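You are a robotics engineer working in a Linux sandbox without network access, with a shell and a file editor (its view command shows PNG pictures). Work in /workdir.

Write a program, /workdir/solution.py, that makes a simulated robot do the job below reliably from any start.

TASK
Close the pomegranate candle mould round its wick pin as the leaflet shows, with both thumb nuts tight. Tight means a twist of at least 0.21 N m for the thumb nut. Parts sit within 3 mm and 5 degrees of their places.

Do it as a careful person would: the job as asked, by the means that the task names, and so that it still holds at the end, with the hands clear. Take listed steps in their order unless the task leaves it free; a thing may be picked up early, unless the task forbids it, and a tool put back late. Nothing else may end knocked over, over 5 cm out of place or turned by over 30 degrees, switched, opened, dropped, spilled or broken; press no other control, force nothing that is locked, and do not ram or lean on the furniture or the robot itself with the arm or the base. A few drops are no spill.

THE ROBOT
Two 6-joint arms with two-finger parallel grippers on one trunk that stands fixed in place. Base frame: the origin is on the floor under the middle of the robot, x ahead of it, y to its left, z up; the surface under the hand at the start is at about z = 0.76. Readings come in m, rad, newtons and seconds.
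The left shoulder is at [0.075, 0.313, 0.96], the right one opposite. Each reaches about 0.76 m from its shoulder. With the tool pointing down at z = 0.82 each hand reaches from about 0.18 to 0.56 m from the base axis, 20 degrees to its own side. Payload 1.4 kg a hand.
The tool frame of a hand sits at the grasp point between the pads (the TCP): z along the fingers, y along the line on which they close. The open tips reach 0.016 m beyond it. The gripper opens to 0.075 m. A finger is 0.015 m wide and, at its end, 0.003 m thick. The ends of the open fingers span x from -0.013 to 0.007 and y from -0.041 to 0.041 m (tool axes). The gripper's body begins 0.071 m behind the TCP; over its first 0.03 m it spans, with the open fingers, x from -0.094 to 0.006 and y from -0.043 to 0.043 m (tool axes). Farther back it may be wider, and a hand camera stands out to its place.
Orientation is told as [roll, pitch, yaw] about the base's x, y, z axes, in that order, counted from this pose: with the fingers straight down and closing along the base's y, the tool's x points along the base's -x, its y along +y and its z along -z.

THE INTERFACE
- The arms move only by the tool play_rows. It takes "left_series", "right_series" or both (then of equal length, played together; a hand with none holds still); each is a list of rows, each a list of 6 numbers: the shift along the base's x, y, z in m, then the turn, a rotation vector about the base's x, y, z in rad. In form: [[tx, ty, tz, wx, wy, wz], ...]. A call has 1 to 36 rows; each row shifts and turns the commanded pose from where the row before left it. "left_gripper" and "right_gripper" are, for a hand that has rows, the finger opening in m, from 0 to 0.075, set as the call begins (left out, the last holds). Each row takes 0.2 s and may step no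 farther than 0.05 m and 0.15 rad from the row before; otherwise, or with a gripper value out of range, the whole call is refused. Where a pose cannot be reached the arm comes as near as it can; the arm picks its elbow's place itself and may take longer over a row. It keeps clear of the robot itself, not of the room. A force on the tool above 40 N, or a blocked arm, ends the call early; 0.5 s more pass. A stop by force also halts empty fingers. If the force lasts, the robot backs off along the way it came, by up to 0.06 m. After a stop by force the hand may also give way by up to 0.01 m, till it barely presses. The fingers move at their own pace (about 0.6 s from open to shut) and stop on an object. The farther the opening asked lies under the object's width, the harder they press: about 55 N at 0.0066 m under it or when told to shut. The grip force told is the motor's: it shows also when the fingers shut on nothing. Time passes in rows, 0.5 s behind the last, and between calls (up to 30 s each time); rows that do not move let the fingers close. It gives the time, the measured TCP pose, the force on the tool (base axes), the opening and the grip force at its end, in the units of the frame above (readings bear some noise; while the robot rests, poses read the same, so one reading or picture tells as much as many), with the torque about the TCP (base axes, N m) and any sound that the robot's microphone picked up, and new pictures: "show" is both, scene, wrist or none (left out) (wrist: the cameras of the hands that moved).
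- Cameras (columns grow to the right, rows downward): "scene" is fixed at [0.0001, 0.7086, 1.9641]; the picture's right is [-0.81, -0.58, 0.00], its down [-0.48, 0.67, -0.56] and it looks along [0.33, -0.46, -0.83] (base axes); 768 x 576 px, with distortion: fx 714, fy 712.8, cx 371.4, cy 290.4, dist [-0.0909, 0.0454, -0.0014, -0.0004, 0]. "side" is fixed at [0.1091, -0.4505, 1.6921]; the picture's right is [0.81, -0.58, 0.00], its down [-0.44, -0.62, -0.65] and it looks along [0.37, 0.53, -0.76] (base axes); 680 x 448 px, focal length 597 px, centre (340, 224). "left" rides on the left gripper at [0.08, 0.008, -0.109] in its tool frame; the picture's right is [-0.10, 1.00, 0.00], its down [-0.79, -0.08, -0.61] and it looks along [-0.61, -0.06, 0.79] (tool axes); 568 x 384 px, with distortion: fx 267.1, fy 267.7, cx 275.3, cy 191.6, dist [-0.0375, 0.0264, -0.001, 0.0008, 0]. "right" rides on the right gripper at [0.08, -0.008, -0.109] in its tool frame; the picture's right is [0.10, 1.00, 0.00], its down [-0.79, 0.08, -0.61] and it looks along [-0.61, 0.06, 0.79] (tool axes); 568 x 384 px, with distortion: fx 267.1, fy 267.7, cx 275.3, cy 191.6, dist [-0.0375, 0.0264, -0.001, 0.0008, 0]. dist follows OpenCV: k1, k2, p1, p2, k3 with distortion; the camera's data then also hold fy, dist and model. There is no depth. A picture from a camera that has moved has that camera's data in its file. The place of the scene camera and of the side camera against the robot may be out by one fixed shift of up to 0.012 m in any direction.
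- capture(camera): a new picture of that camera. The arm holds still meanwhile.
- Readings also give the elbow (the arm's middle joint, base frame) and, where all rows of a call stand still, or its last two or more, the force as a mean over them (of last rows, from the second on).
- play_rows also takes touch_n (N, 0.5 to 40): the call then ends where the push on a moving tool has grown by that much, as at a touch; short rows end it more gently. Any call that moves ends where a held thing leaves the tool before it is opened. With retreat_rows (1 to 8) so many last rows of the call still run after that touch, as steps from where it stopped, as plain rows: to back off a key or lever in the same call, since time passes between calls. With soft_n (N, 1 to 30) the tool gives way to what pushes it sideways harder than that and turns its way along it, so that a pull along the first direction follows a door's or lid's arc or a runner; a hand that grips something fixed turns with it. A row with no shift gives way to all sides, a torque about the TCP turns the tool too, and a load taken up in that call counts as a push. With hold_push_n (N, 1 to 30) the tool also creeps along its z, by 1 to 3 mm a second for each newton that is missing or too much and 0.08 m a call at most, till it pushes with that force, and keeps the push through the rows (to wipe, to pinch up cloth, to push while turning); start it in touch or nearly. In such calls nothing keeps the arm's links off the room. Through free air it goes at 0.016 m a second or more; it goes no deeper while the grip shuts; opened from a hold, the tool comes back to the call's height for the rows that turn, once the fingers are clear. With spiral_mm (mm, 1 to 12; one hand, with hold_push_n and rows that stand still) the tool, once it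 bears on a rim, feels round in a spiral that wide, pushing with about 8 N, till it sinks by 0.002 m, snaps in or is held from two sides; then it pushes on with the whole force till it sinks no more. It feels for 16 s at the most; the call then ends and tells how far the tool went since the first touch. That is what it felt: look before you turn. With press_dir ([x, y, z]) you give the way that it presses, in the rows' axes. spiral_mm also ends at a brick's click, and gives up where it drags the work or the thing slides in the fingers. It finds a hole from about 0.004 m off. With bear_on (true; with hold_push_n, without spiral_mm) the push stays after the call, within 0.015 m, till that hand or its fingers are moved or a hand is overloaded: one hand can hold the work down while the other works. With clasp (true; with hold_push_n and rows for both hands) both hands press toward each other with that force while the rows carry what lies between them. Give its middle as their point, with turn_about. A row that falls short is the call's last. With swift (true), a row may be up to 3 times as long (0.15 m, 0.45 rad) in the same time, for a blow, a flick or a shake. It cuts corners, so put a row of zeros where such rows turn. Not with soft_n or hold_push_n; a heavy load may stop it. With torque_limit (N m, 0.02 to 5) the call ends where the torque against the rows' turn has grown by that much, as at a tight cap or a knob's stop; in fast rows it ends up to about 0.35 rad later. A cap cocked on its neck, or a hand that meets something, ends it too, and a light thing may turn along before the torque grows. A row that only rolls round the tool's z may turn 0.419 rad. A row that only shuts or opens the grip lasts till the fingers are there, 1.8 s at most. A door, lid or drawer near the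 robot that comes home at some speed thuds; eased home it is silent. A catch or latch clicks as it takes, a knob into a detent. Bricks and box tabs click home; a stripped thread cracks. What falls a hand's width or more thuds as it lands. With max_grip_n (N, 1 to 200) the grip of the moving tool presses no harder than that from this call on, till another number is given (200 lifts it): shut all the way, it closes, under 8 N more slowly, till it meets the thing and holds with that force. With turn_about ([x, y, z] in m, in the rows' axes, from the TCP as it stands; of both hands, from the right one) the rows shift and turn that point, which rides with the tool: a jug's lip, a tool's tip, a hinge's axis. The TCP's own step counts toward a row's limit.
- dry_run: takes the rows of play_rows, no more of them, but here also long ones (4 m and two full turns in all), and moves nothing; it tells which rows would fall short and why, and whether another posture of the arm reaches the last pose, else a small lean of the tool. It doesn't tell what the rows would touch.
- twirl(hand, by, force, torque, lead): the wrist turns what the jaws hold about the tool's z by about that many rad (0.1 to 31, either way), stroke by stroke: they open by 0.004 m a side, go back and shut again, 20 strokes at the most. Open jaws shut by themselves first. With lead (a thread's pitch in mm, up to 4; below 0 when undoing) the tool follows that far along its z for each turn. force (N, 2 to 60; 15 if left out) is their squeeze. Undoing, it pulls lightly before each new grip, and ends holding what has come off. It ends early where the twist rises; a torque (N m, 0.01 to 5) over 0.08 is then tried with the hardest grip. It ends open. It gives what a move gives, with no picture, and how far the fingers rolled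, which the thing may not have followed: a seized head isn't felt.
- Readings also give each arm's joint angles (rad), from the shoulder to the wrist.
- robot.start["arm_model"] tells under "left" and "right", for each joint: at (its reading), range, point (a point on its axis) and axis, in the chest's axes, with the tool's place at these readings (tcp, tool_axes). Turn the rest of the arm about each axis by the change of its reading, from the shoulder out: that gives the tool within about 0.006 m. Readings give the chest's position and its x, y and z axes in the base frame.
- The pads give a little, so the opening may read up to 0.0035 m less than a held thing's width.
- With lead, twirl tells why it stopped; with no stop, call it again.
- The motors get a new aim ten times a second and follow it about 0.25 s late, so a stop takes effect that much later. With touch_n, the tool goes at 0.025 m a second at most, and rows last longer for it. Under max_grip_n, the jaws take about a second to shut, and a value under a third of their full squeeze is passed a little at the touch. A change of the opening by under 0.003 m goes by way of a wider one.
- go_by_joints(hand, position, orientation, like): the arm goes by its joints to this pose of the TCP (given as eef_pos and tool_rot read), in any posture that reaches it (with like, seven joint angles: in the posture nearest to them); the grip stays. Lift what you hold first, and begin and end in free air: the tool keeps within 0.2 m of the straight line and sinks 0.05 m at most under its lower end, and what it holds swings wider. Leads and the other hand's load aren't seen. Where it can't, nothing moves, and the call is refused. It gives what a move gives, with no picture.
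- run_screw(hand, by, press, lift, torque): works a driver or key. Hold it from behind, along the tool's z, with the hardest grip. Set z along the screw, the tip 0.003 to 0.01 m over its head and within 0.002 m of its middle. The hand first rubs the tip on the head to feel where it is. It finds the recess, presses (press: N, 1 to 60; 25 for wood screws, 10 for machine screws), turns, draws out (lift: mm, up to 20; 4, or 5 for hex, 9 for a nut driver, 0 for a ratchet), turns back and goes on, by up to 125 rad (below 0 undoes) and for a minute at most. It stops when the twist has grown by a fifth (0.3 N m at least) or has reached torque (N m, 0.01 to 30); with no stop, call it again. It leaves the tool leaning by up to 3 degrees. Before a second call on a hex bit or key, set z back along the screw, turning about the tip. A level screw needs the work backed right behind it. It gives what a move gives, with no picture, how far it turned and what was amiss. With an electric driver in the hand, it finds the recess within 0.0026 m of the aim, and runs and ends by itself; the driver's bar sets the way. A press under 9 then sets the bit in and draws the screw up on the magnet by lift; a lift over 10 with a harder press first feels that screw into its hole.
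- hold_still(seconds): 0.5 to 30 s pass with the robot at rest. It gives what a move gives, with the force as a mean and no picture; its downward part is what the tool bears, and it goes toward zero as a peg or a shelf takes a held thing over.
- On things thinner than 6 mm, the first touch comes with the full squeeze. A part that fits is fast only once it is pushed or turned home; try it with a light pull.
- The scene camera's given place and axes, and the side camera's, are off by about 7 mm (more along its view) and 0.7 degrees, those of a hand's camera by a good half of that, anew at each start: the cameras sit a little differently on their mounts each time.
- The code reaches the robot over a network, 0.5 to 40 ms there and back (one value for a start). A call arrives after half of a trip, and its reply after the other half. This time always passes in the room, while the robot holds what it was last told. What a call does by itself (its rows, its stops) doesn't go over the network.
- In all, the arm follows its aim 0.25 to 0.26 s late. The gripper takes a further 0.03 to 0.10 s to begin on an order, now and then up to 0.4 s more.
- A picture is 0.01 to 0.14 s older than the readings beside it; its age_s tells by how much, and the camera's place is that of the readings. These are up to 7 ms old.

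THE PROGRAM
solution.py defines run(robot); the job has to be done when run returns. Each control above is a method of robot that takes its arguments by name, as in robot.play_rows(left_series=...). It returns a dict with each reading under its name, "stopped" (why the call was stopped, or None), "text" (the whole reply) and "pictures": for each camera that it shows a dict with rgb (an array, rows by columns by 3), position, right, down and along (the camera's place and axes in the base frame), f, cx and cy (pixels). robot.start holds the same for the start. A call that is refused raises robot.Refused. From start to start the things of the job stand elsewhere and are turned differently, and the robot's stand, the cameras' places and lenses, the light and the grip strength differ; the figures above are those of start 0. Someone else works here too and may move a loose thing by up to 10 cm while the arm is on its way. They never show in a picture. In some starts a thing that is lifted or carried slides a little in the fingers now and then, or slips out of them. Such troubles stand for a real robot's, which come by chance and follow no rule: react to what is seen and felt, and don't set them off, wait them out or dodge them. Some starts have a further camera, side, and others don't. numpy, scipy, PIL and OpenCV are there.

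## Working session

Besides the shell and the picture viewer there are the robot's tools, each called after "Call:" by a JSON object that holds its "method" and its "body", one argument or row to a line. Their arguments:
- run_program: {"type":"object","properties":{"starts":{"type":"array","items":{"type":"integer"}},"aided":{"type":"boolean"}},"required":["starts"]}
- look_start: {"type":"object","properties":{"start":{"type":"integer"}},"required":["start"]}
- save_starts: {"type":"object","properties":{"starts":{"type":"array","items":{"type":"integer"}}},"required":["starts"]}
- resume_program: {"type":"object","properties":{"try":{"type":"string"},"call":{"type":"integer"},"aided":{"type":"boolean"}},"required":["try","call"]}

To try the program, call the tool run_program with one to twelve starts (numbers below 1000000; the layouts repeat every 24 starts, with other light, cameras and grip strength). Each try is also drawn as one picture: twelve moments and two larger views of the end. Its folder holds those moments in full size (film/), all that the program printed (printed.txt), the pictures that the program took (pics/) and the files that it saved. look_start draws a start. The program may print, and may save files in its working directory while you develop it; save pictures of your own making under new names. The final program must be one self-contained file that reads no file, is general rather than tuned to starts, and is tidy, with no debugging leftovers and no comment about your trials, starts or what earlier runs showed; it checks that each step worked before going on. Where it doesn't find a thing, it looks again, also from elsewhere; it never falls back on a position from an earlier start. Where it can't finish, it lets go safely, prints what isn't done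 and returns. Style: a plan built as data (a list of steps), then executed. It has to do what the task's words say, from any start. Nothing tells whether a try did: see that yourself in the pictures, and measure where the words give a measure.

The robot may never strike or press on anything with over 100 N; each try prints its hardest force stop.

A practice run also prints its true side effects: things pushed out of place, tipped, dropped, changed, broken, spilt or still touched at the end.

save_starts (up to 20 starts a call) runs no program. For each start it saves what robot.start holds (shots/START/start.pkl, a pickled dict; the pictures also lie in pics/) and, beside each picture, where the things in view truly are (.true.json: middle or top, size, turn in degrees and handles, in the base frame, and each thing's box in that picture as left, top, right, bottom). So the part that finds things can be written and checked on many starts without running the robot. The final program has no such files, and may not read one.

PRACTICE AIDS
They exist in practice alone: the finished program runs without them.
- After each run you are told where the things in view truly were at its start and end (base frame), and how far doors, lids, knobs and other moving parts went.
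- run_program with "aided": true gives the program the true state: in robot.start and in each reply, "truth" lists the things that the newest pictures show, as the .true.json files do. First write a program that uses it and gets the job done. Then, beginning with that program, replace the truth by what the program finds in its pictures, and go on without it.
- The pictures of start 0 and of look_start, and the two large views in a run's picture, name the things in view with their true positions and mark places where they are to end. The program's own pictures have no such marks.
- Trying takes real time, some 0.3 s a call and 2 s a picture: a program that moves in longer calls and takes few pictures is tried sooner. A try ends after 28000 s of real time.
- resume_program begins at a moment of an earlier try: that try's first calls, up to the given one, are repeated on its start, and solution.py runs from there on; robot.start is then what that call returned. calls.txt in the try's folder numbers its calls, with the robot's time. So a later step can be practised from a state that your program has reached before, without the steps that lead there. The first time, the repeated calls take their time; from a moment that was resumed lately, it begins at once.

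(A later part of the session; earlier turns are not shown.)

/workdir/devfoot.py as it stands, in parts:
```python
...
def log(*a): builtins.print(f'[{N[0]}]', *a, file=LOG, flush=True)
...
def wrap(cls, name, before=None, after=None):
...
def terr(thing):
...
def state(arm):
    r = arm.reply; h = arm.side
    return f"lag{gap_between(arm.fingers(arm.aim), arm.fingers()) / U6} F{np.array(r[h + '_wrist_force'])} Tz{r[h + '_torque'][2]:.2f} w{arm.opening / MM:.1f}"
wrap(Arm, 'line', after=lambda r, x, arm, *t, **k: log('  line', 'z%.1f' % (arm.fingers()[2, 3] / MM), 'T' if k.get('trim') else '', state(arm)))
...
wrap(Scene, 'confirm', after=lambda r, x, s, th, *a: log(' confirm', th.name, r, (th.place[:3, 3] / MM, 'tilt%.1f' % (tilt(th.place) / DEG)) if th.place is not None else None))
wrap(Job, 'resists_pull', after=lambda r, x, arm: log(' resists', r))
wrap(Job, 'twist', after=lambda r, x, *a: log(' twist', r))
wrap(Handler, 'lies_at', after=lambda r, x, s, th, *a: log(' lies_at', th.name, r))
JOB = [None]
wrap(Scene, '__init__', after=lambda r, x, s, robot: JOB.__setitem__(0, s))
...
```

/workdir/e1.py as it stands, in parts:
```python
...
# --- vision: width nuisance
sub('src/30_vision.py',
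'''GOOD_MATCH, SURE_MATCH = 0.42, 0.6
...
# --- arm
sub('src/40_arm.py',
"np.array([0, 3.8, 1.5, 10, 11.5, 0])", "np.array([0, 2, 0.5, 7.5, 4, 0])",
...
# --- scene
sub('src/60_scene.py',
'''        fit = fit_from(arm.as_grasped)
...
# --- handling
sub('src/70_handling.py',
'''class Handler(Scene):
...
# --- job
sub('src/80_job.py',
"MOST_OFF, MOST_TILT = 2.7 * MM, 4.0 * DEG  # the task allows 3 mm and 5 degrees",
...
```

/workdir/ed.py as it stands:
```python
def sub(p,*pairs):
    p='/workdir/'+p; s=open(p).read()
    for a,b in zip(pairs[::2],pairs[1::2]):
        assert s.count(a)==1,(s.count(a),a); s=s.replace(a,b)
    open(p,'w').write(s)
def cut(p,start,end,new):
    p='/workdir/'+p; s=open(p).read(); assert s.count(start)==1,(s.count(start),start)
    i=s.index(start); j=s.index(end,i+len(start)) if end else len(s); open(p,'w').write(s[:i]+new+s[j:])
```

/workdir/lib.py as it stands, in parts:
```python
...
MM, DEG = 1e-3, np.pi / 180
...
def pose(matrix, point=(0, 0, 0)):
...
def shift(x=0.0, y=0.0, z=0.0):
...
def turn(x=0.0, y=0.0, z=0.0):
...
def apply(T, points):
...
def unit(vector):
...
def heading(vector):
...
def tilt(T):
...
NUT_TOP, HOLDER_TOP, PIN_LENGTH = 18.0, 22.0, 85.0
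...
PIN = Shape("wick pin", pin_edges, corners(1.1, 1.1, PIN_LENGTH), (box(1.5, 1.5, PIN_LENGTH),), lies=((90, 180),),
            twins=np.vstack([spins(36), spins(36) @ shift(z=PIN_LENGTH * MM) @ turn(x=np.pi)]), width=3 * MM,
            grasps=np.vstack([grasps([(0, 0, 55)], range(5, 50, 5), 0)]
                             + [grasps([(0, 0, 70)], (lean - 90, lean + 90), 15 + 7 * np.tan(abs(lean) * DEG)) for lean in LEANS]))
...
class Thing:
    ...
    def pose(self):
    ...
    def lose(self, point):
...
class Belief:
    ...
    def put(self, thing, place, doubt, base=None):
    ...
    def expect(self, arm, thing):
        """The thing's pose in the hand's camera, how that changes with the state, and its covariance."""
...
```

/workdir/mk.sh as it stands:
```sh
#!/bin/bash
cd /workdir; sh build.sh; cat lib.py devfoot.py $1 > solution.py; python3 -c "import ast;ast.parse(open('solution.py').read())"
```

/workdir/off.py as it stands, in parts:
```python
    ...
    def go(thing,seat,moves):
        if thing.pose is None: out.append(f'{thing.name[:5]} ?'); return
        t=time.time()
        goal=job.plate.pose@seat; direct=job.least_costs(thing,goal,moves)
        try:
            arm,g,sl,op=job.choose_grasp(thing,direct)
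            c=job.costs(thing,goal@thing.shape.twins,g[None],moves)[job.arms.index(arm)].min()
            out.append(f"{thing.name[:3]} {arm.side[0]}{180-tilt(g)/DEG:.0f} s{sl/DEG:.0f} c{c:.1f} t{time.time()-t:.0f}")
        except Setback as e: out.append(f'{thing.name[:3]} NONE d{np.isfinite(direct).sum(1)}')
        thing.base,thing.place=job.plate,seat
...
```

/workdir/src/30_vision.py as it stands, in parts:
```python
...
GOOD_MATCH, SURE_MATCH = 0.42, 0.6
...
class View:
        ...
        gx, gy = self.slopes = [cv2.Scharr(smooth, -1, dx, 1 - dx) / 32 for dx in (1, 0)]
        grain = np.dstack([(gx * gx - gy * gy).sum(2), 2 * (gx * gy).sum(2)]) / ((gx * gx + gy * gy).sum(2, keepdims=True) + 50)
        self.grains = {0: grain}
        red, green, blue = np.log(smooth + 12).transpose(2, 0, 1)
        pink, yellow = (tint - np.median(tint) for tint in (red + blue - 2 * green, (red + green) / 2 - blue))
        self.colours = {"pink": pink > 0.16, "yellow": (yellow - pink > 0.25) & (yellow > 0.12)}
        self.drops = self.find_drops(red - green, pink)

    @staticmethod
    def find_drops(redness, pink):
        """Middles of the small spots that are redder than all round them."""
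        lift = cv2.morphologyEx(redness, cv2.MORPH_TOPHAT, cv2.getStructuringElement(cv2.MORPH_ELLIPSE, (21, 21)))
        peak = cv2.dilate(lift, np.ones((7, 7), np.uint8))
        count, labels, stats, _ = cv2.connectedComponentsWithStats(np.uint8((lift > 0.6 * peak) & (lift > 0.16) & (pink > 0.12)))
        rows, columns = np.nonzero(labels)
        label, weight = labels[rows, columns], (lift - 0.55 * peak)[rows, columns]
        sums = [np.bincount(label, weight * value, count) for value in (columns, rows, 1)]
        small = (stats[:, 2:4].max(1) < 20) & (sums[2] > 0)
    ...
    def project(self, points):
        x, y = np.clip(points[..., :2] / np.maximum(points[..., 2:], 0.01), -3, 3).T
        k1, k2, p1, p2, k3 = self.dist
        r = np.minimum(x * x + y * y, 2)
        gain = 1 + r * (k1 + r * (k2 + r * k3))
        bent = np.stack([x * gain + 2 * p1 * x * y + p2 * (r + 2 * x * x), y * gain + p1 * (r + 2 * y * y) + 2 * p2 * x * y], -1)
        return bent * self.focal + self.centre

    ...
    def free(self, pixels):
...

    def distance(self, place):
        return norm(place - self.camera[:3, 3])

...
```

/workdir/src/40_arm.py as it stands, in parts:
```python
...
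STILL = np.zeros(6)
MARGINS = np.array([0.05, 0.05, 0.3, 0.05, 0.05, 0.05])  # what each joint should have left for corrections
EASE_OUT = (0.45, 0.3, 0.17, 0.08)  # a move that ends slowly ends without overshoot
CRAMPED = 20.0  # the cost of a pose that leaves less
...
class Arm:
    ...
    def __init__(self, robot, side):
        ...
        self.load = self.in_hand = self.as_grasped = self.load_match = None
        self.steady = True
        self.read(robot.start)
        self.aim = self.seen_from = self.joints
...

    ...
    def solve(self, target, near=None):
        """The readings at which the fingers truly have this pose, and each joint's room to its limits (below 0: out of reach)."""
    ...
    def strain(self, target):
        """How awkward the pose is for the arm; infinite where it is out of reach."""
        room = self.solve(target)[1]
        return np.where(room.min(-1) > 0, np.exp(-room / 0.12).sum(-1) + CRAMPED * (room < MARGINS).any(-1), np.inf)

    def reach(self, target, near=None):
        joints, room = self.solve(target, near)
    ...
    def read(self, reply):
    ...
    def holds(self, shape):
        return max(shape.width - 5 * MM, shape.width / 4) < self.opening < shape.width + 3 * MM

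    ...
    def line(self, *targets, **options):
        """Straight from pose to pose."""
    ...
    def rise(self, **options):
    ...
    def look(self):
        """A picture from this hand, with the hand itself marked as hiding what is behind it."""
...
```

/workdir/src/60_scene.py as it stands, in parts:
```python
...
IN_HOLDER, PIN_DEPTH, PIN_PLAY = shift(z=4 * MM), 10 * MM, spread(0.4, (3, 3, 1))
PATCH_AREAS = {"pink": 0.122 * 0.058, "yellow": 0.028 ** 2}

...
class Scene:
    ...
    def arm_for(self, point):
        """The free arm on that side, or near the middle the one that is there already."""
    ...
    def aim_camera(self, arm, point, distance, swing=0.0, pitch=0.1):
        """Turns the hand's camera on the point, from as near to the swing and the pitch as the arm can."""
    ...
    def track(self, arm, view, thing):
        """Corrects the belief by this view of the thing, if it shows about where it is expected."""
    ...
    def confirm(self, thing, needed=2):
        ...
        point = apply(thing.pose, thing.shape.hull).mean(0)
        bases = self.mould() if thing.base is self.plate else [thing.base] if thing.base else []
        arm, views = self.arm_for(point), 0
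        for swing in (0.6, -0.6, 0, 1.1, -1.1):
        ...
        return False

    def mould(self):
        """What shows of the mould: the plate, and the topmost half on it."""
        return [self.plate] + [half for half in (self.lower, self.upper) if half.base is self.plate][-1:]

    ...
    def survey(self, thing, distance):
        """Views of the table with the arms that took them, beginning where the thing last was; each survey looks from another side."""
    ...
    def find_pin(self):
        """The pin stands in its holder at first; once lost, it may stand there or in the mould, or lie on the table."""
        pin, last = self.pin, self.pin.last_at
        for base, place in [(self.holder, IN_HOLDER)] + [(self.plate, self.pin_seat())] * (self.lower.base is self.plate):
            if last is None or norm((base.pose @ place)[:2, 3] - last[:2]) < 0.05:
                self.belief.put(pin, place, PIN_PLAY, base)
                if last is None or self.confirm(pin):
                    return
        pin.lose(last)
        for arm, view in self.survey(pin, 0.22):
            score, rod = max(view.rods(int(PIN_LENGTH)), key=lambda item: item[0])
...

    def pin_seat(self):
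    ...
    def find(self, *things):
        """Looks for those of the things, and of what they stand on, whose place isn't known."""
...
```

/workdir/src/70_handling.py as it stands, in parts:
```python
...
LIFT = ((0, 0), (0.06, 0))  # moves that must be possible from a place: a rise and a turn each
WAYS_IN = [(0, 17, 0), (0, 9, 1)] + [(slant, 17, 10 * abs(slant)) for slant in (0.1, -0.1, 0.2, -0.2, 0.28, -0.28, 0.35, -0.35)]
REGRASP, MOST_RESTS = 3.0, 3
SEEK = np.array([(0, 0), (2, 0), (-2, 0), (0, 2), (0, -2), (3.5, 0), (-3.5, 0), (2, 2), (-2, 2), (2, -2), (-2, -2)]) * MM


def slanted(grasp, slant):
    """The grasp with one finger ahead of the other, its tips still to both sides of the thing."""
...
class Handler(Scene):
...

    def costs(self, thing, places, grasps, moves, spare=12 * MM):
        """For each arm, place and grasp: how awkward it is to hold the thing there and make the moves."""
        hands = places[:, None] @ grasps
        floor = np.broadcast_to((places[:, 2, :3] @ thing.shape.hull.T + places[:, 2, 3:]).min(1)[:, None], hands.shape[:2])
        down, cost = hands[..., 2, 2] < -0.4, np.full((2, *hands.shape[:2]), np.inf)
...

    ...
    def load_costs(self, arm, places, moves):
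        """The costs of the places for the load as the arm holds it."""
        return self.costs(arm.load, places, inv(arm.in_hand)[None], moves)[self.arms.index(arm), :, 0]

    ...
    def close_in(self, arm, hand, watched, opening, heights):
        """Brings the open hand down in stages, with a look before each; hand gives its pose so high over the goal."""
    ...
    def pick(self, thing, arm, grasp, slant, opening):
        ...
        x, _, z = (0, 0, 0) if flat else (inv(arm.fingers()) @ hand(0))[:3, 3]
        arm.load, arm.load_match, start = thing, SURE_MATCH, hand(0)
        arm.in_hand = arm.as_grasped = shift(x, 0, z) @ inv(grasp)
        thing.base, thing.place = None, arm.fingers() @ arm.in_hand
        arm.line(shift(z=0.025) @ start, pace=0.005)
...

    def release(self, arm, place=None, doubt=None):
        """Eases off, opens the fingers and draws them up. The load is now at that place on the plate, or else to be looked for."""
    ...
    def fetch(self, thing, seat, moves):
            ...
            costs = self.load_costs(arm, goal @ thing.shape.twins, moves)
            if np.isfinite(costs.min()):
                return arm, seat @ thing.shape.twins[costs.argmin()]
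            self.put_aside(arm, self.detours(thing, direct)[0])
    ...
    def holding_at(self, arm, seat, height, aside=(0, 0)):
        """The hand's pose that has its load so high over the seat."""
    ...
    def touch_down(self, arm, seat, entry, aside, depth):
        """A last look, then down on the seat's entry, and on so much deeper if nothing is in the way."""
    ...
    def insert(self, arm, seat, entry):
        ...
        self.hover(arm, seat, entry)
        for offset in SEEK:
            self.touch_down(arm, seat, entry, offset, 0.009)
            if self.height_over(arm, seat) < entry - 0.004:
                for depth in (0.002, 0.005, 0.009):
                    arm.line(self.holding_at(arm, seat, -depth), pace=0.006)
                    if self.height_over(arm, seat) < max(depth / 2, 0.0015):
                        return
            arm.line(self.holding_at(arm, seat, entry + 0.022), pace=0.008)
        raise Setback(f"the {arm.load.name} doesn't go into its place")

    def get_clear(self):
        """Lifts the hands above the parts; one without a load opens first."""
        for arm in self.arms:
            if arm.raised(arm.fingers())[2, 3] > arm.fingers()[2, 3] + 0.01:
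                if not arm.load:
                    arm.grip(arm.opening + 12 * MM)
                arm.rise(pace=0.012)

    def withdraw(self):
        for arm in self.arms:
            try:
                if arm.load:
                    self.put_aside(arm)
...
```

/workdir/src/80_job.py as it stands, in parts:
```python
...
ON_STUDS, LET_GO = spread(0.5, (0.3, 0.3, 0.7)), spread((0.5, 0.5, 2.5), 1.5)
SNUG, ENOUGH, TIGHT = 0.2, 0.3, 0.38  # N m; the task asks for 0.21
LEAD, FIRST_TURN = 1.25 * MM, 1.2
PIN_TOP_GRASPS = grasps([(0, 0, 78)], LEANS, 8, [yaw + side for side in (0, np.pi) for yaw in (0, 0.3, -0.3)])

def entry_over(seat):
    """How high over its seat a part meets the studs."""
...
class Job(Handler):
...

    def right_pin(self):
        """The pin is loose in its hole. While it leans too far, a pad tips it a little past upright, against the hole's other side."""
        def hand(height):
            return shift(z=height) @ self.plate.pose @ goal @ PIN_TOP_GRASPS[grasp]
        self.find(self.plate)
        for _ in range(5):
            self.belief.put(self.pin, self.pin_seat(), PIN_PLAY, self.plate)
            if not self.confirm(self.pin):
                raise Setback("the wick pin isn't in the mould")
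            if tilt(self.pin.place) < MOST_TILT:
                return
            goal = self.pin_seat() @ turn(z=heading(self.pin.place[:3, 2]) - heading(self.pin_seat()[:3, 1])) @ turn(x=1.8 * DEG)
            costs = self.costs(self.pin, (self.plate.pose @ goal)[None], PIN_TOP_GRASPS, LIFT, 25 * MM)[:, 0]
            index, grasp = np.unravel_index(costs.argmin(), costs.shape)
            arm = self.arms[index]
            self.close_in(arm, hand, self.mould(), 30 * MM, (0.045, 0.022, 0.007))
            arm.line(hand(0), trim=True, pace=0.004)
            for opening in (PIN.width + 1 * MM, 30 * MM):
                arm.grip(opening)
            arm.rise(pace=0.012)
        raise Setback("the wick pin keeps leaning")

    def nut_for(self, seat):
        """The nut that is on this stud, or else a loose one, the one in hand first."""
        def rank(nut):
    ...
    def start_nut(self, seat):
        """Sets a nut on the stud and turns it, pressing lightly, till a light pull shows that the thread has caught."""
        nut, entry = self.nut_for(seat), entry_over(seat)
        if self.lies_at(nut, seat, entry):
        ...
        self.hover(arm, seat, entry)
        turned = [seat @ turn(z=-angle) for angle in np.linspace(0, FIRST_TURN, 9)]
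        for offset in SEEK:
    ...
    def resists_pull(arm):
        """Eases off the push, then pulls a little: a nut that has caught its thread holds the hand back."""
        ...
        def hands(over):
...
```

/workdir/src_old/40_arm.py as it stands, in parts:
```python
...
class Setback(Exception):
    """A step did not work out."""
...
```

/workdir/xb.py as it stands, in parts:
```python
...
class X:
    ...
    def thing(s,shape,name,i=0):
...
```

```bash
cd /workdir; cat > e2.py <<'EOF'
from ed import *
sub('src/30_vision.py',
"x, y = np.clip(points[..., :2] / np.maximum(points[..., 2:], 0.01), -3, 3).T",
"x, y = np.moveaxis(np.clip(points[..., :2] / np.maximum(points[..., 2:], 0.01), -3, 3), -1, 0)",
'''    def distance(self, place):
''','''    def standing_pin(self, T, leans):
        """For each lean of a pin that stands at the pose T: how much its upper half differs from both sides of it."""
        heights = np.arange(44, PIN_LENGTH - 1) * MM
        axes = np.c_[leans, np.ones(len(leans))][:, None] * (heights[:, None] - 5 * MM) + (0, 0, 5 * MM)
        aside = unit(np.cross((0, 0, 1), inv(T)[:3, 3])) * MM
        pixels = [np.float32(self.project(apply(T, axes + step * aside))) for step in (-2.6, -0.7, 0.7, 2.6)]
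        left, *inner, right = (cv2.remap(self.smooth, row, None, cv2.INTER_CUBIC) for row in pixels)
        middle = np.mean(inner, 0)
        contrast = np.sqrt(np.maximum(((middle - left) * (middle - right)).sum(2), 0))
        return (contrast / (contrast + 15) * self.free(pixels[1])).mean(1)

    def distance(self, place):
''')
sub('src/40_arm.py',
"MARGINS = np.array([0.05, 0.05, 0.3, 0.05, 0.05, 0.05])  # what each joint should have left for corrections",
"MARGINS = np.array([0.05, 0.05, 0.52, 0.05, 0.05, 0.05])  # what each joint should have left; a stretched elbow is unsteady",
'''        room = self.solve(target)[1]
        return np.where(room.min(-1) > 0, np.exp(-room / 0.12).sum(-1) + CRAMPED * (room < MARGINS).any(-1), np.inf)
''','''        room = self.solve(target)[1]
        cost = 0.7 * np.exp((MARGINS - np.maximum(room, 0)) / 0.12).sum(-1) + CRAMPED * (room < MARGINS).any(-1)
        return np.where(room.min(-1) > 0, cost, np.inf)
''',
"< self.opening < shape.width + 3 * MM", "< self.opening < shape.width + max(3 * MM, shape.width / 6)",
'''        self.steady = True
        self.read(robot.start)''','''        self.steady, self.uses = True, 0
        self.read(robot.start)''')
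sub('src/60_scene.py',
'''PATCH_AREAS =''','''PIN_LEANS = np.mgrid[-26:27, -26:27].reshape(2, -1).T * 0.25 * DEG
PATCH_AREAS =''',
'''        bases = self.mould() if thing.base is self.plate else [thing.base] if thing.base else []
''','''        bases = self.mould() if thing.base else []
''',
'''    def mould(self):
''','''    def pin_stands(self, base, place):
        """Whether views from four sides show the pin standing at this place on the base; they also tell how it leans."""
        point = apply(base.pose @ place, (0, 0, 0.06))
        arm, scores = self.arm_for(point), []
        for swing in (1.1, 0.4, -0.4, -1.1):
            self.aim_camera(arm, point, 0.17, swing)
            view = self.look(arm)
            if any([self.track(arm, view, part) for part in (self.mould() if base is self.plate else [base])]):
                scores.append(view.standing_pin(self.belief.expect(arm, base)[0] @ place, PIN_LEANS))
        if len(scores) < 3:
            base.lose(point)
            raise Setback(f"the {base.name} isn't where it was")
        score = np.mean(scores, 0)
        x, y = PIN_LEANS[score.argmax()]
        self.belief.put(self.pin, place @ turn(x=-y, y=x), PIN_PLAY, base)
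        if score.max() < 0.47:
            self.pin.lose(point)
        return self.pin.place is not None

    def mould(self):
''')
cut('src/60_scene.py', "        pin, last = self.pin, self.pin.last_at", "        for arm, view in self.survey(pin, 0.22):", '''        pin, last = self.pin, self.pin.last_at
        if last is None:
            return self.belief.put(pin, IN_HOLDER, PIN_PLAY, self.holder)
        for base, place in [(self.holder, IN_HOLDER)] + [(self.plate, self.pin_seat())] * (self.lower.base is self.plate):
            if norm((base.pose @ place)[:2, 3] - last[:2]) < 0.12 and self.pin_stands(base, place):
                return
        pin.lose(last)
''')
sub('src/70_handling.py',
"WAYS_IN = [(0, 17, 0), (0, 9, 1)] + [(slant, 17, 10 * abs(slant)) for slant in (0.1, -0.1, 0.2, -0.2, 0.28, -0.28, 0.35, -0.35)]\nREGRASP, MOST_RESTS = 3.0, 3\n",
"""REGRASP, MOST_RESTS = 3.0, 3
# Ways to come at a thing: the hand's slant, the spare opening and a cost. A slanted hand reaches farther, but only serves to fetch a thing nearer.
WAYS_IN = [(0, 17, 0), (0, 9, 1)] + [(side * slant, 17, REGRASP + 10 * slant) for slant in (0.12, 0.24, 0.32, 0.38, 0.43) for side in (1, -1)]
""",
'''moves, spare=12 * MM):''','''moves, spare=12 * MM, slack=0.0):''',
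'''places[:, 2, 3:]).min(1)[:, None], hands.shape[:2])''','''places[:, 2, 3:]).min(1)[:, None] - slack, hands.shape[:2])''',
'''inv(arm.in_hand)[None], moves)[''','''inv(arm.in_hand)[None], moves, slack=4 * MM)[''',
'''        arm.load, arm.load_match, start = thing, SURE_MATCH, hand(0)
        arm.in_hand = arm.as_grasped = shift(x, 0, z) @ inv(grasp)
''','''        arm.load, arm.load_match, arm.uses, start = thing, SURE_MATCH, MOST_USES if slant else 0, hand(0)
        arm.in_hand = arm.as_grasped = shift(x, 0, z) @ inv(slanted(grasp, slant))
''',
"REGRASP, MOST_RESTS = 3.0, 3\n", "REGRASP, MOST_RESTS, MOST_USES = 3.0, 3, 2\n",
'''            if np.isfinite(costs.min()):
                return arm,''','''            arm.uses += 1
            if np.isfinite(costs.min()) and arm.uses <= MOST_USES:
                return arm,''')
cut('src/80_job.py', "    def right_pin(self):", "    def nut_for(", '''    def right_pin(self):
        """The pin is loose in its hole. While it leans too far, a pad eases it a little past upright, against the hole's other side."""
        def hand(height, stage=0):
            return shift(z=height) @ self.plate.pose @ stages[stage] @ PIN_TOP_GRASPS[grasp]
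        self.find(self.plate)
        for _ in range(5):
            if not self.pin_stands(self.plate, self.pin_seat()):
                raise Setback("the wick pin isn't in the mould")
            if tilt(self.pin.place) < MOST_LEAN:
                return
            lean = self.pin.place[:2, 2]
            along = shift(*self.pin_seat()[:3, 3]) @ turn(z=heading(lean) - np.pi / 2)
            stages = np.array([along @ shift(y=y) for y in (norm(lean) * 0.075, -PAST_UPRIGHT - PAD_GAP, -PAST_UPRIGHT)])
            costs = self.costs(self.pin, self.plate.pose @ stages, PIN_TOP_GRASPS, LIFT, 2 * PAD_GAP).sum(1)
            index, grasp = np.unravel_index(costs.argmin(), costs.shape)
            arm = self.arms[index]
            self.close_in(arm, hand, self.mould(), PIN.width + 2 * PAD_GAP, (0.045, 0.025, 0.007))
            arm.line(hand(0), trim=True, pace=0.004)
            arm.line(hand(0, 1), trim=True, pace=0.001)
            arm.line(hand(0, 2), pace=0.003)
            arm.rise(pace=0.012)
        raise Setback("the wick pin keeps leaning")

''')
cut('src/80_job.py', "        turned = [seat @ turn(z=-angle)", "    @staticmethod\n    def resists_pull", '''        for offset in SEEK:
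            aside, caught = self.touch_down(arm, seat, entry, offset, 0.005), True
            try:
                caught = self.catches_thread(arm, seat, aside)
            finally:
                if caught and arm.load:
                    self.release(arm, shift(z=entry) @ seat, LET_GO)
            if caught:
                return
            arm.line(self.holding_at(arm, seat, entry + 0.02), pace=0.005)
        raise Setback("the thumb nut doesn't catch its thread")

    def catches_thread(self, arm, seat, aside):
        """Turns the nut on its stud, pressing lightly; if it doesn't hold then, turns it back."""
        turned, entry = [seat @ turn(z=-angle) for angle in np.linspace(0, FIRST_TURN, 9)], entry_over(seat)
        arm.line(*(self.holding_at(arm, step, entry - 0.005, aside) for step in turned), torque_limit=SNUG)
        if self.resists_pull(arm):
            return True
        arm.line(*(self.holding_at(arm, step, entry + 0.003, aside) for step in turned[::-1]))
        return False

''')
sub('src/80_job.py',
'''        """Sets a nut on the stud and turns it, pressing lightly, till a light pull shows that the thread has caught."""
''','''        """Sets a nut on the stud and starts its thread. A nut that may have caught is never lifted: the mould would come along."""
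''',
"PIN_TOP_GRASPS =", "MOST_LEAN, PAST_UPRIGHT, PAD_GAP = 3.3 * DEG, 2.6 * MM, 6.5 * MM\nPIN_TOP_GRASPS =")
sub('devfoot.py', "wrap(Job, 'resists_pull'", """def a_stands(r, x, s, base, place):
    tr = {t['name']: t for t in TRUTH[0]}
    log(' stands', r, s.pin.pose[:2, 2] / DEG if r else '', terr(s.pin), (np.array(tr['wick pin']['centre']) - tr['lower mould half']['centre'])[:2] / MM if 'wick pin' in tr and 'lower mould half' in tr else '', 'scores', ' '.join('%.2f' % sc[np.mean(SC, 0).argmax()] for sc in SC)); SC.clear()
SC = []
wrap(View, 'standing_pin', after=lambda r, *a: SC.append(r))
wrap(Scene, 'pin_stands', after=a_stands)
wrap(Arm, 'grip', after=lambda r, x, arm, o: o == 0 and log('  grip w%.1f' % (arm.opening / MM)))
wrap(Job, 'resists_pull'""",
"Tz{r[h + '_torque'][2]:.2f} w{arm.opening / MM:.1f}", "Tz{r[h + '_torque'][2]:.2f} w{arm.opening / MM:.1f} e{arm.joints[2] / DEG:.0f}",
"wrap(Handler, 'lies_at', after=lambda r, x, s, th, *a: log(' lies_at', th.name, r))\n", "")
sub('off.py', '''            out.append(f"{thing.name[:3]} {arm.side[0]}{180-tilt(g)/DEG:.0f} s{sl/DEG:.0f} c{c:.1f} t{time.time()-t:.0f}")''',
'''            e=arm.solve(shift(z=.06)@thing.pose@slanted(g,sl))[0][2]/DEG
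            out.append(f"{thing.name[:3]} {arm.side[0]}{180-tilt(g)/DEG:.0f}{'s%.0f'%(sl/DEG) if sl else ''} e{e:.0f} c{c:.1f}")''')
EOF
PYTHONPATH=. python3 e2.py && sh mk.sh && (python3 off.py 0 1 2 3 4 5 6 7 8 9 10 11 > v/off1.txt 2>&1 &  python3 off.py 12 13 14 15 16 17 18 19 20 21 22 23 > v/off2.txt 2>&1; wait); cat v/off1.txt v/off2.txt
```

```text
0 low l15 e54 c0.1 | wic l15 e52 c0.5 | upp r45 e109 c0.8 | thu r20 e68 c1.0 | thu r30 e51 c1.3 | l15/15 | l15/5 pin0.5
1 low l10 e97 c0.1 | wic l15 e59 c0.5 | upp r0 e76 cinf | thu r30 e46 c1.1 | thu r30 e60 c1.2 | l15/0 | l15/20 pin0.5
2 low l15 e113 c0.3 | wic l15 e64 c0.5 | upp r35 e128 c0.6 | thu r30 e48 c1.1 | thu r30 e80 c1.3 | r15/35 | l15/10 pin0.7
3 low l10 e105 c0.2 | wic l20 e55 c0.6 | upp l30 e55 c0.3 | thu r20 e63 c0.8 | thu r35 e96 c1.3 | l15/15 | l15/5 pin0.5
4 low l10s-18 e46 c0.2 | wic l20 e57 c0.6 | upp r30 e45 cinf | thu r15 e70 c0.7 | thu r30 e90 c1.2 | l15/15 | l15/10 pin0.5
5 low l10 e52 c0.1 | wic l20 e55 c0.6 | upp r40 e42 c0.5 | thu r15 e64 c0.7 | thu r35 e50 c1.3 | l15/0 | l15/10 pin0.4
6 low l15 e77 c0.2 | wic l10 e56 c0.5 | upp r0 e72 cinf | thu r30 e45 c1.1 | thu r40 e45 c1.4 | r15/10 | l15/5 pin0.6
7 low l30 e53 c0.4 | wic l20 e54 c0.6 | upp r15 e107 c0.2 | thu r0 e58 c0.5 | thu r25 e44 c1.0 | r15/5 | l15/15 pin0.6
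8 low l25 e107 c0.3 | wic l20 e79 c0.7 | upp r5 e79 c0.3 | thu r20 e50 c0.8 | thu r10 e53 c0.6 | r15/10 | r15/10 pin0.5
9 low l15 e115 c0.2 | wic l15 e56 c0.5 | upp l35 e51 c0.4 | thu r20 e59 c0.8 | thu r30 e71 c1.1 | r15/20 | l15/5 pin0.6
10 low l20 e103 c0.4 | wic l20 e57 c0.6 | upp r15 e117 c0.3 | thu r15 e58 c0.7 | thu r20 e47 c0.9 | r15/10 | l15/15 pin0.6
11 low l30 e123 c0.7 | wic l30 e66 c0.7 | upp r0 e100 c0.1 | thu r0 e62 c0.4 | thu r0 e65 c0.5 | r15/5 | r15/5 pin0.4
12 low l20 e100 c0.4 | wic l15 e73 c0.6 | upp r20 e53 cinf | thu r0 e58 c0.4 | thu r15 e65 c0.8 | r15/5 | l15/15 pin0.5
13 low l5 e112 c0.1 | wic l20 e56 c0.6 | upp r0 e93 cinf | thu r20 e45 c0.9 | thu r35 e58 c1.4 | l15/10 | l15/0 pin0.4
14 low r15 e49 c0.2 | wic l30 e83 c0.7 | upp r10 e97 c0.2 | thu r15 e45 c0.7 | thu r35 e54 c1.2 | r15/5 | r15/10 pin0.5
15 low l20 e101 c0.3 | wic l25 e50 c0.7 | upp r15 e87 c0.2 | thu r15 e57 c0.7 | thu r40 e47 c1.4 | r15/5 | l15/10 pin0.6
16 low l5 e81 c0.3 | wic l15 e49 c0.5 | upp r20 e114 c0.3 | thu r35 e53 c1.2 | thu r25 e81 c1.2 | r15/10 | l15/10 pin0.6
17 low l15 e95 c0.3 | wic l10 e56 c0.5 | upp r20 e93 c0.3 | thu r15 e48 c0.7 | thu r35 e53 c1.3 | r15/10 | l15/10 pin0.6
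18 low l5 e104 c0.1 | wic l10 e53 c0.4 | upp l20 e45 c0.2 | thu r30 e52 c1.1 | thu r40 e59 c1.4 | l15/10 | l15/0 pin0.4
19 low l15 e103 c0.2 | wic l25 e54 c0.7 | upp r25 e90 c0.4 | thu r15 e82 c0.7 | thu r25 e69 c1.0 | r15/15 | l15/10 pin0.6
20 low l30 e58 c0.8 | wic l25 e63 c0.7 | upp r5 e105 c0.1 | thu r30 e52 c1.1 | thu r20 e42 c0.8 | r15/0 | r15/10 pin0.4
21 low l5 e88 c0.1 | wic l25 e58 c0.7 | upp r40 e121 c0.6 | thu r25 e88 c1.0 | thu l40s-7 e41 c1.4 | l15/10 | l15/5 pin0.4
22 low l30 e119 c0.4 | wic l30 e92 c0.9 | upp r0 e76 c0.1 | thu r35 e41 c1.3 | thu r20 e47 c0.8 | r15/5 | r15/5 pin0.4
23 low l0 e102 c0.1 | wic l15 e50 c0.5 | upp r5 e70 cinf | thu l35 e45 c1.3 | thu r45 e74 c2.3 | l15/5 | l15/0 pin0.3
```

```bash
cd /workdir; PYTHONPATH=. python3 -c "
from ed import *
sub('src/70_handling.py','REGRASP + 10 * slant','2 * REGRASP + 10 * slant')"; sh mk.sh; python3 off.py 21 4
```

```text
21 low l5 e88 c0.1 | wic l25 e58 c0.7 | upp r40 e121 c0.6 | thu r25 e88 c1.0 | thu l40s-7 e41 c1.4 | l15/10 | l15/5 pin0.4
4 low l10s-18 e46 c0.2 | wic l20 e57 c0.6 | upp r30 e45 cinf | thu r15 e70 c0.7 | thu r30 e90 c1.2 | l15/15 | l15/10 pin0.5
```

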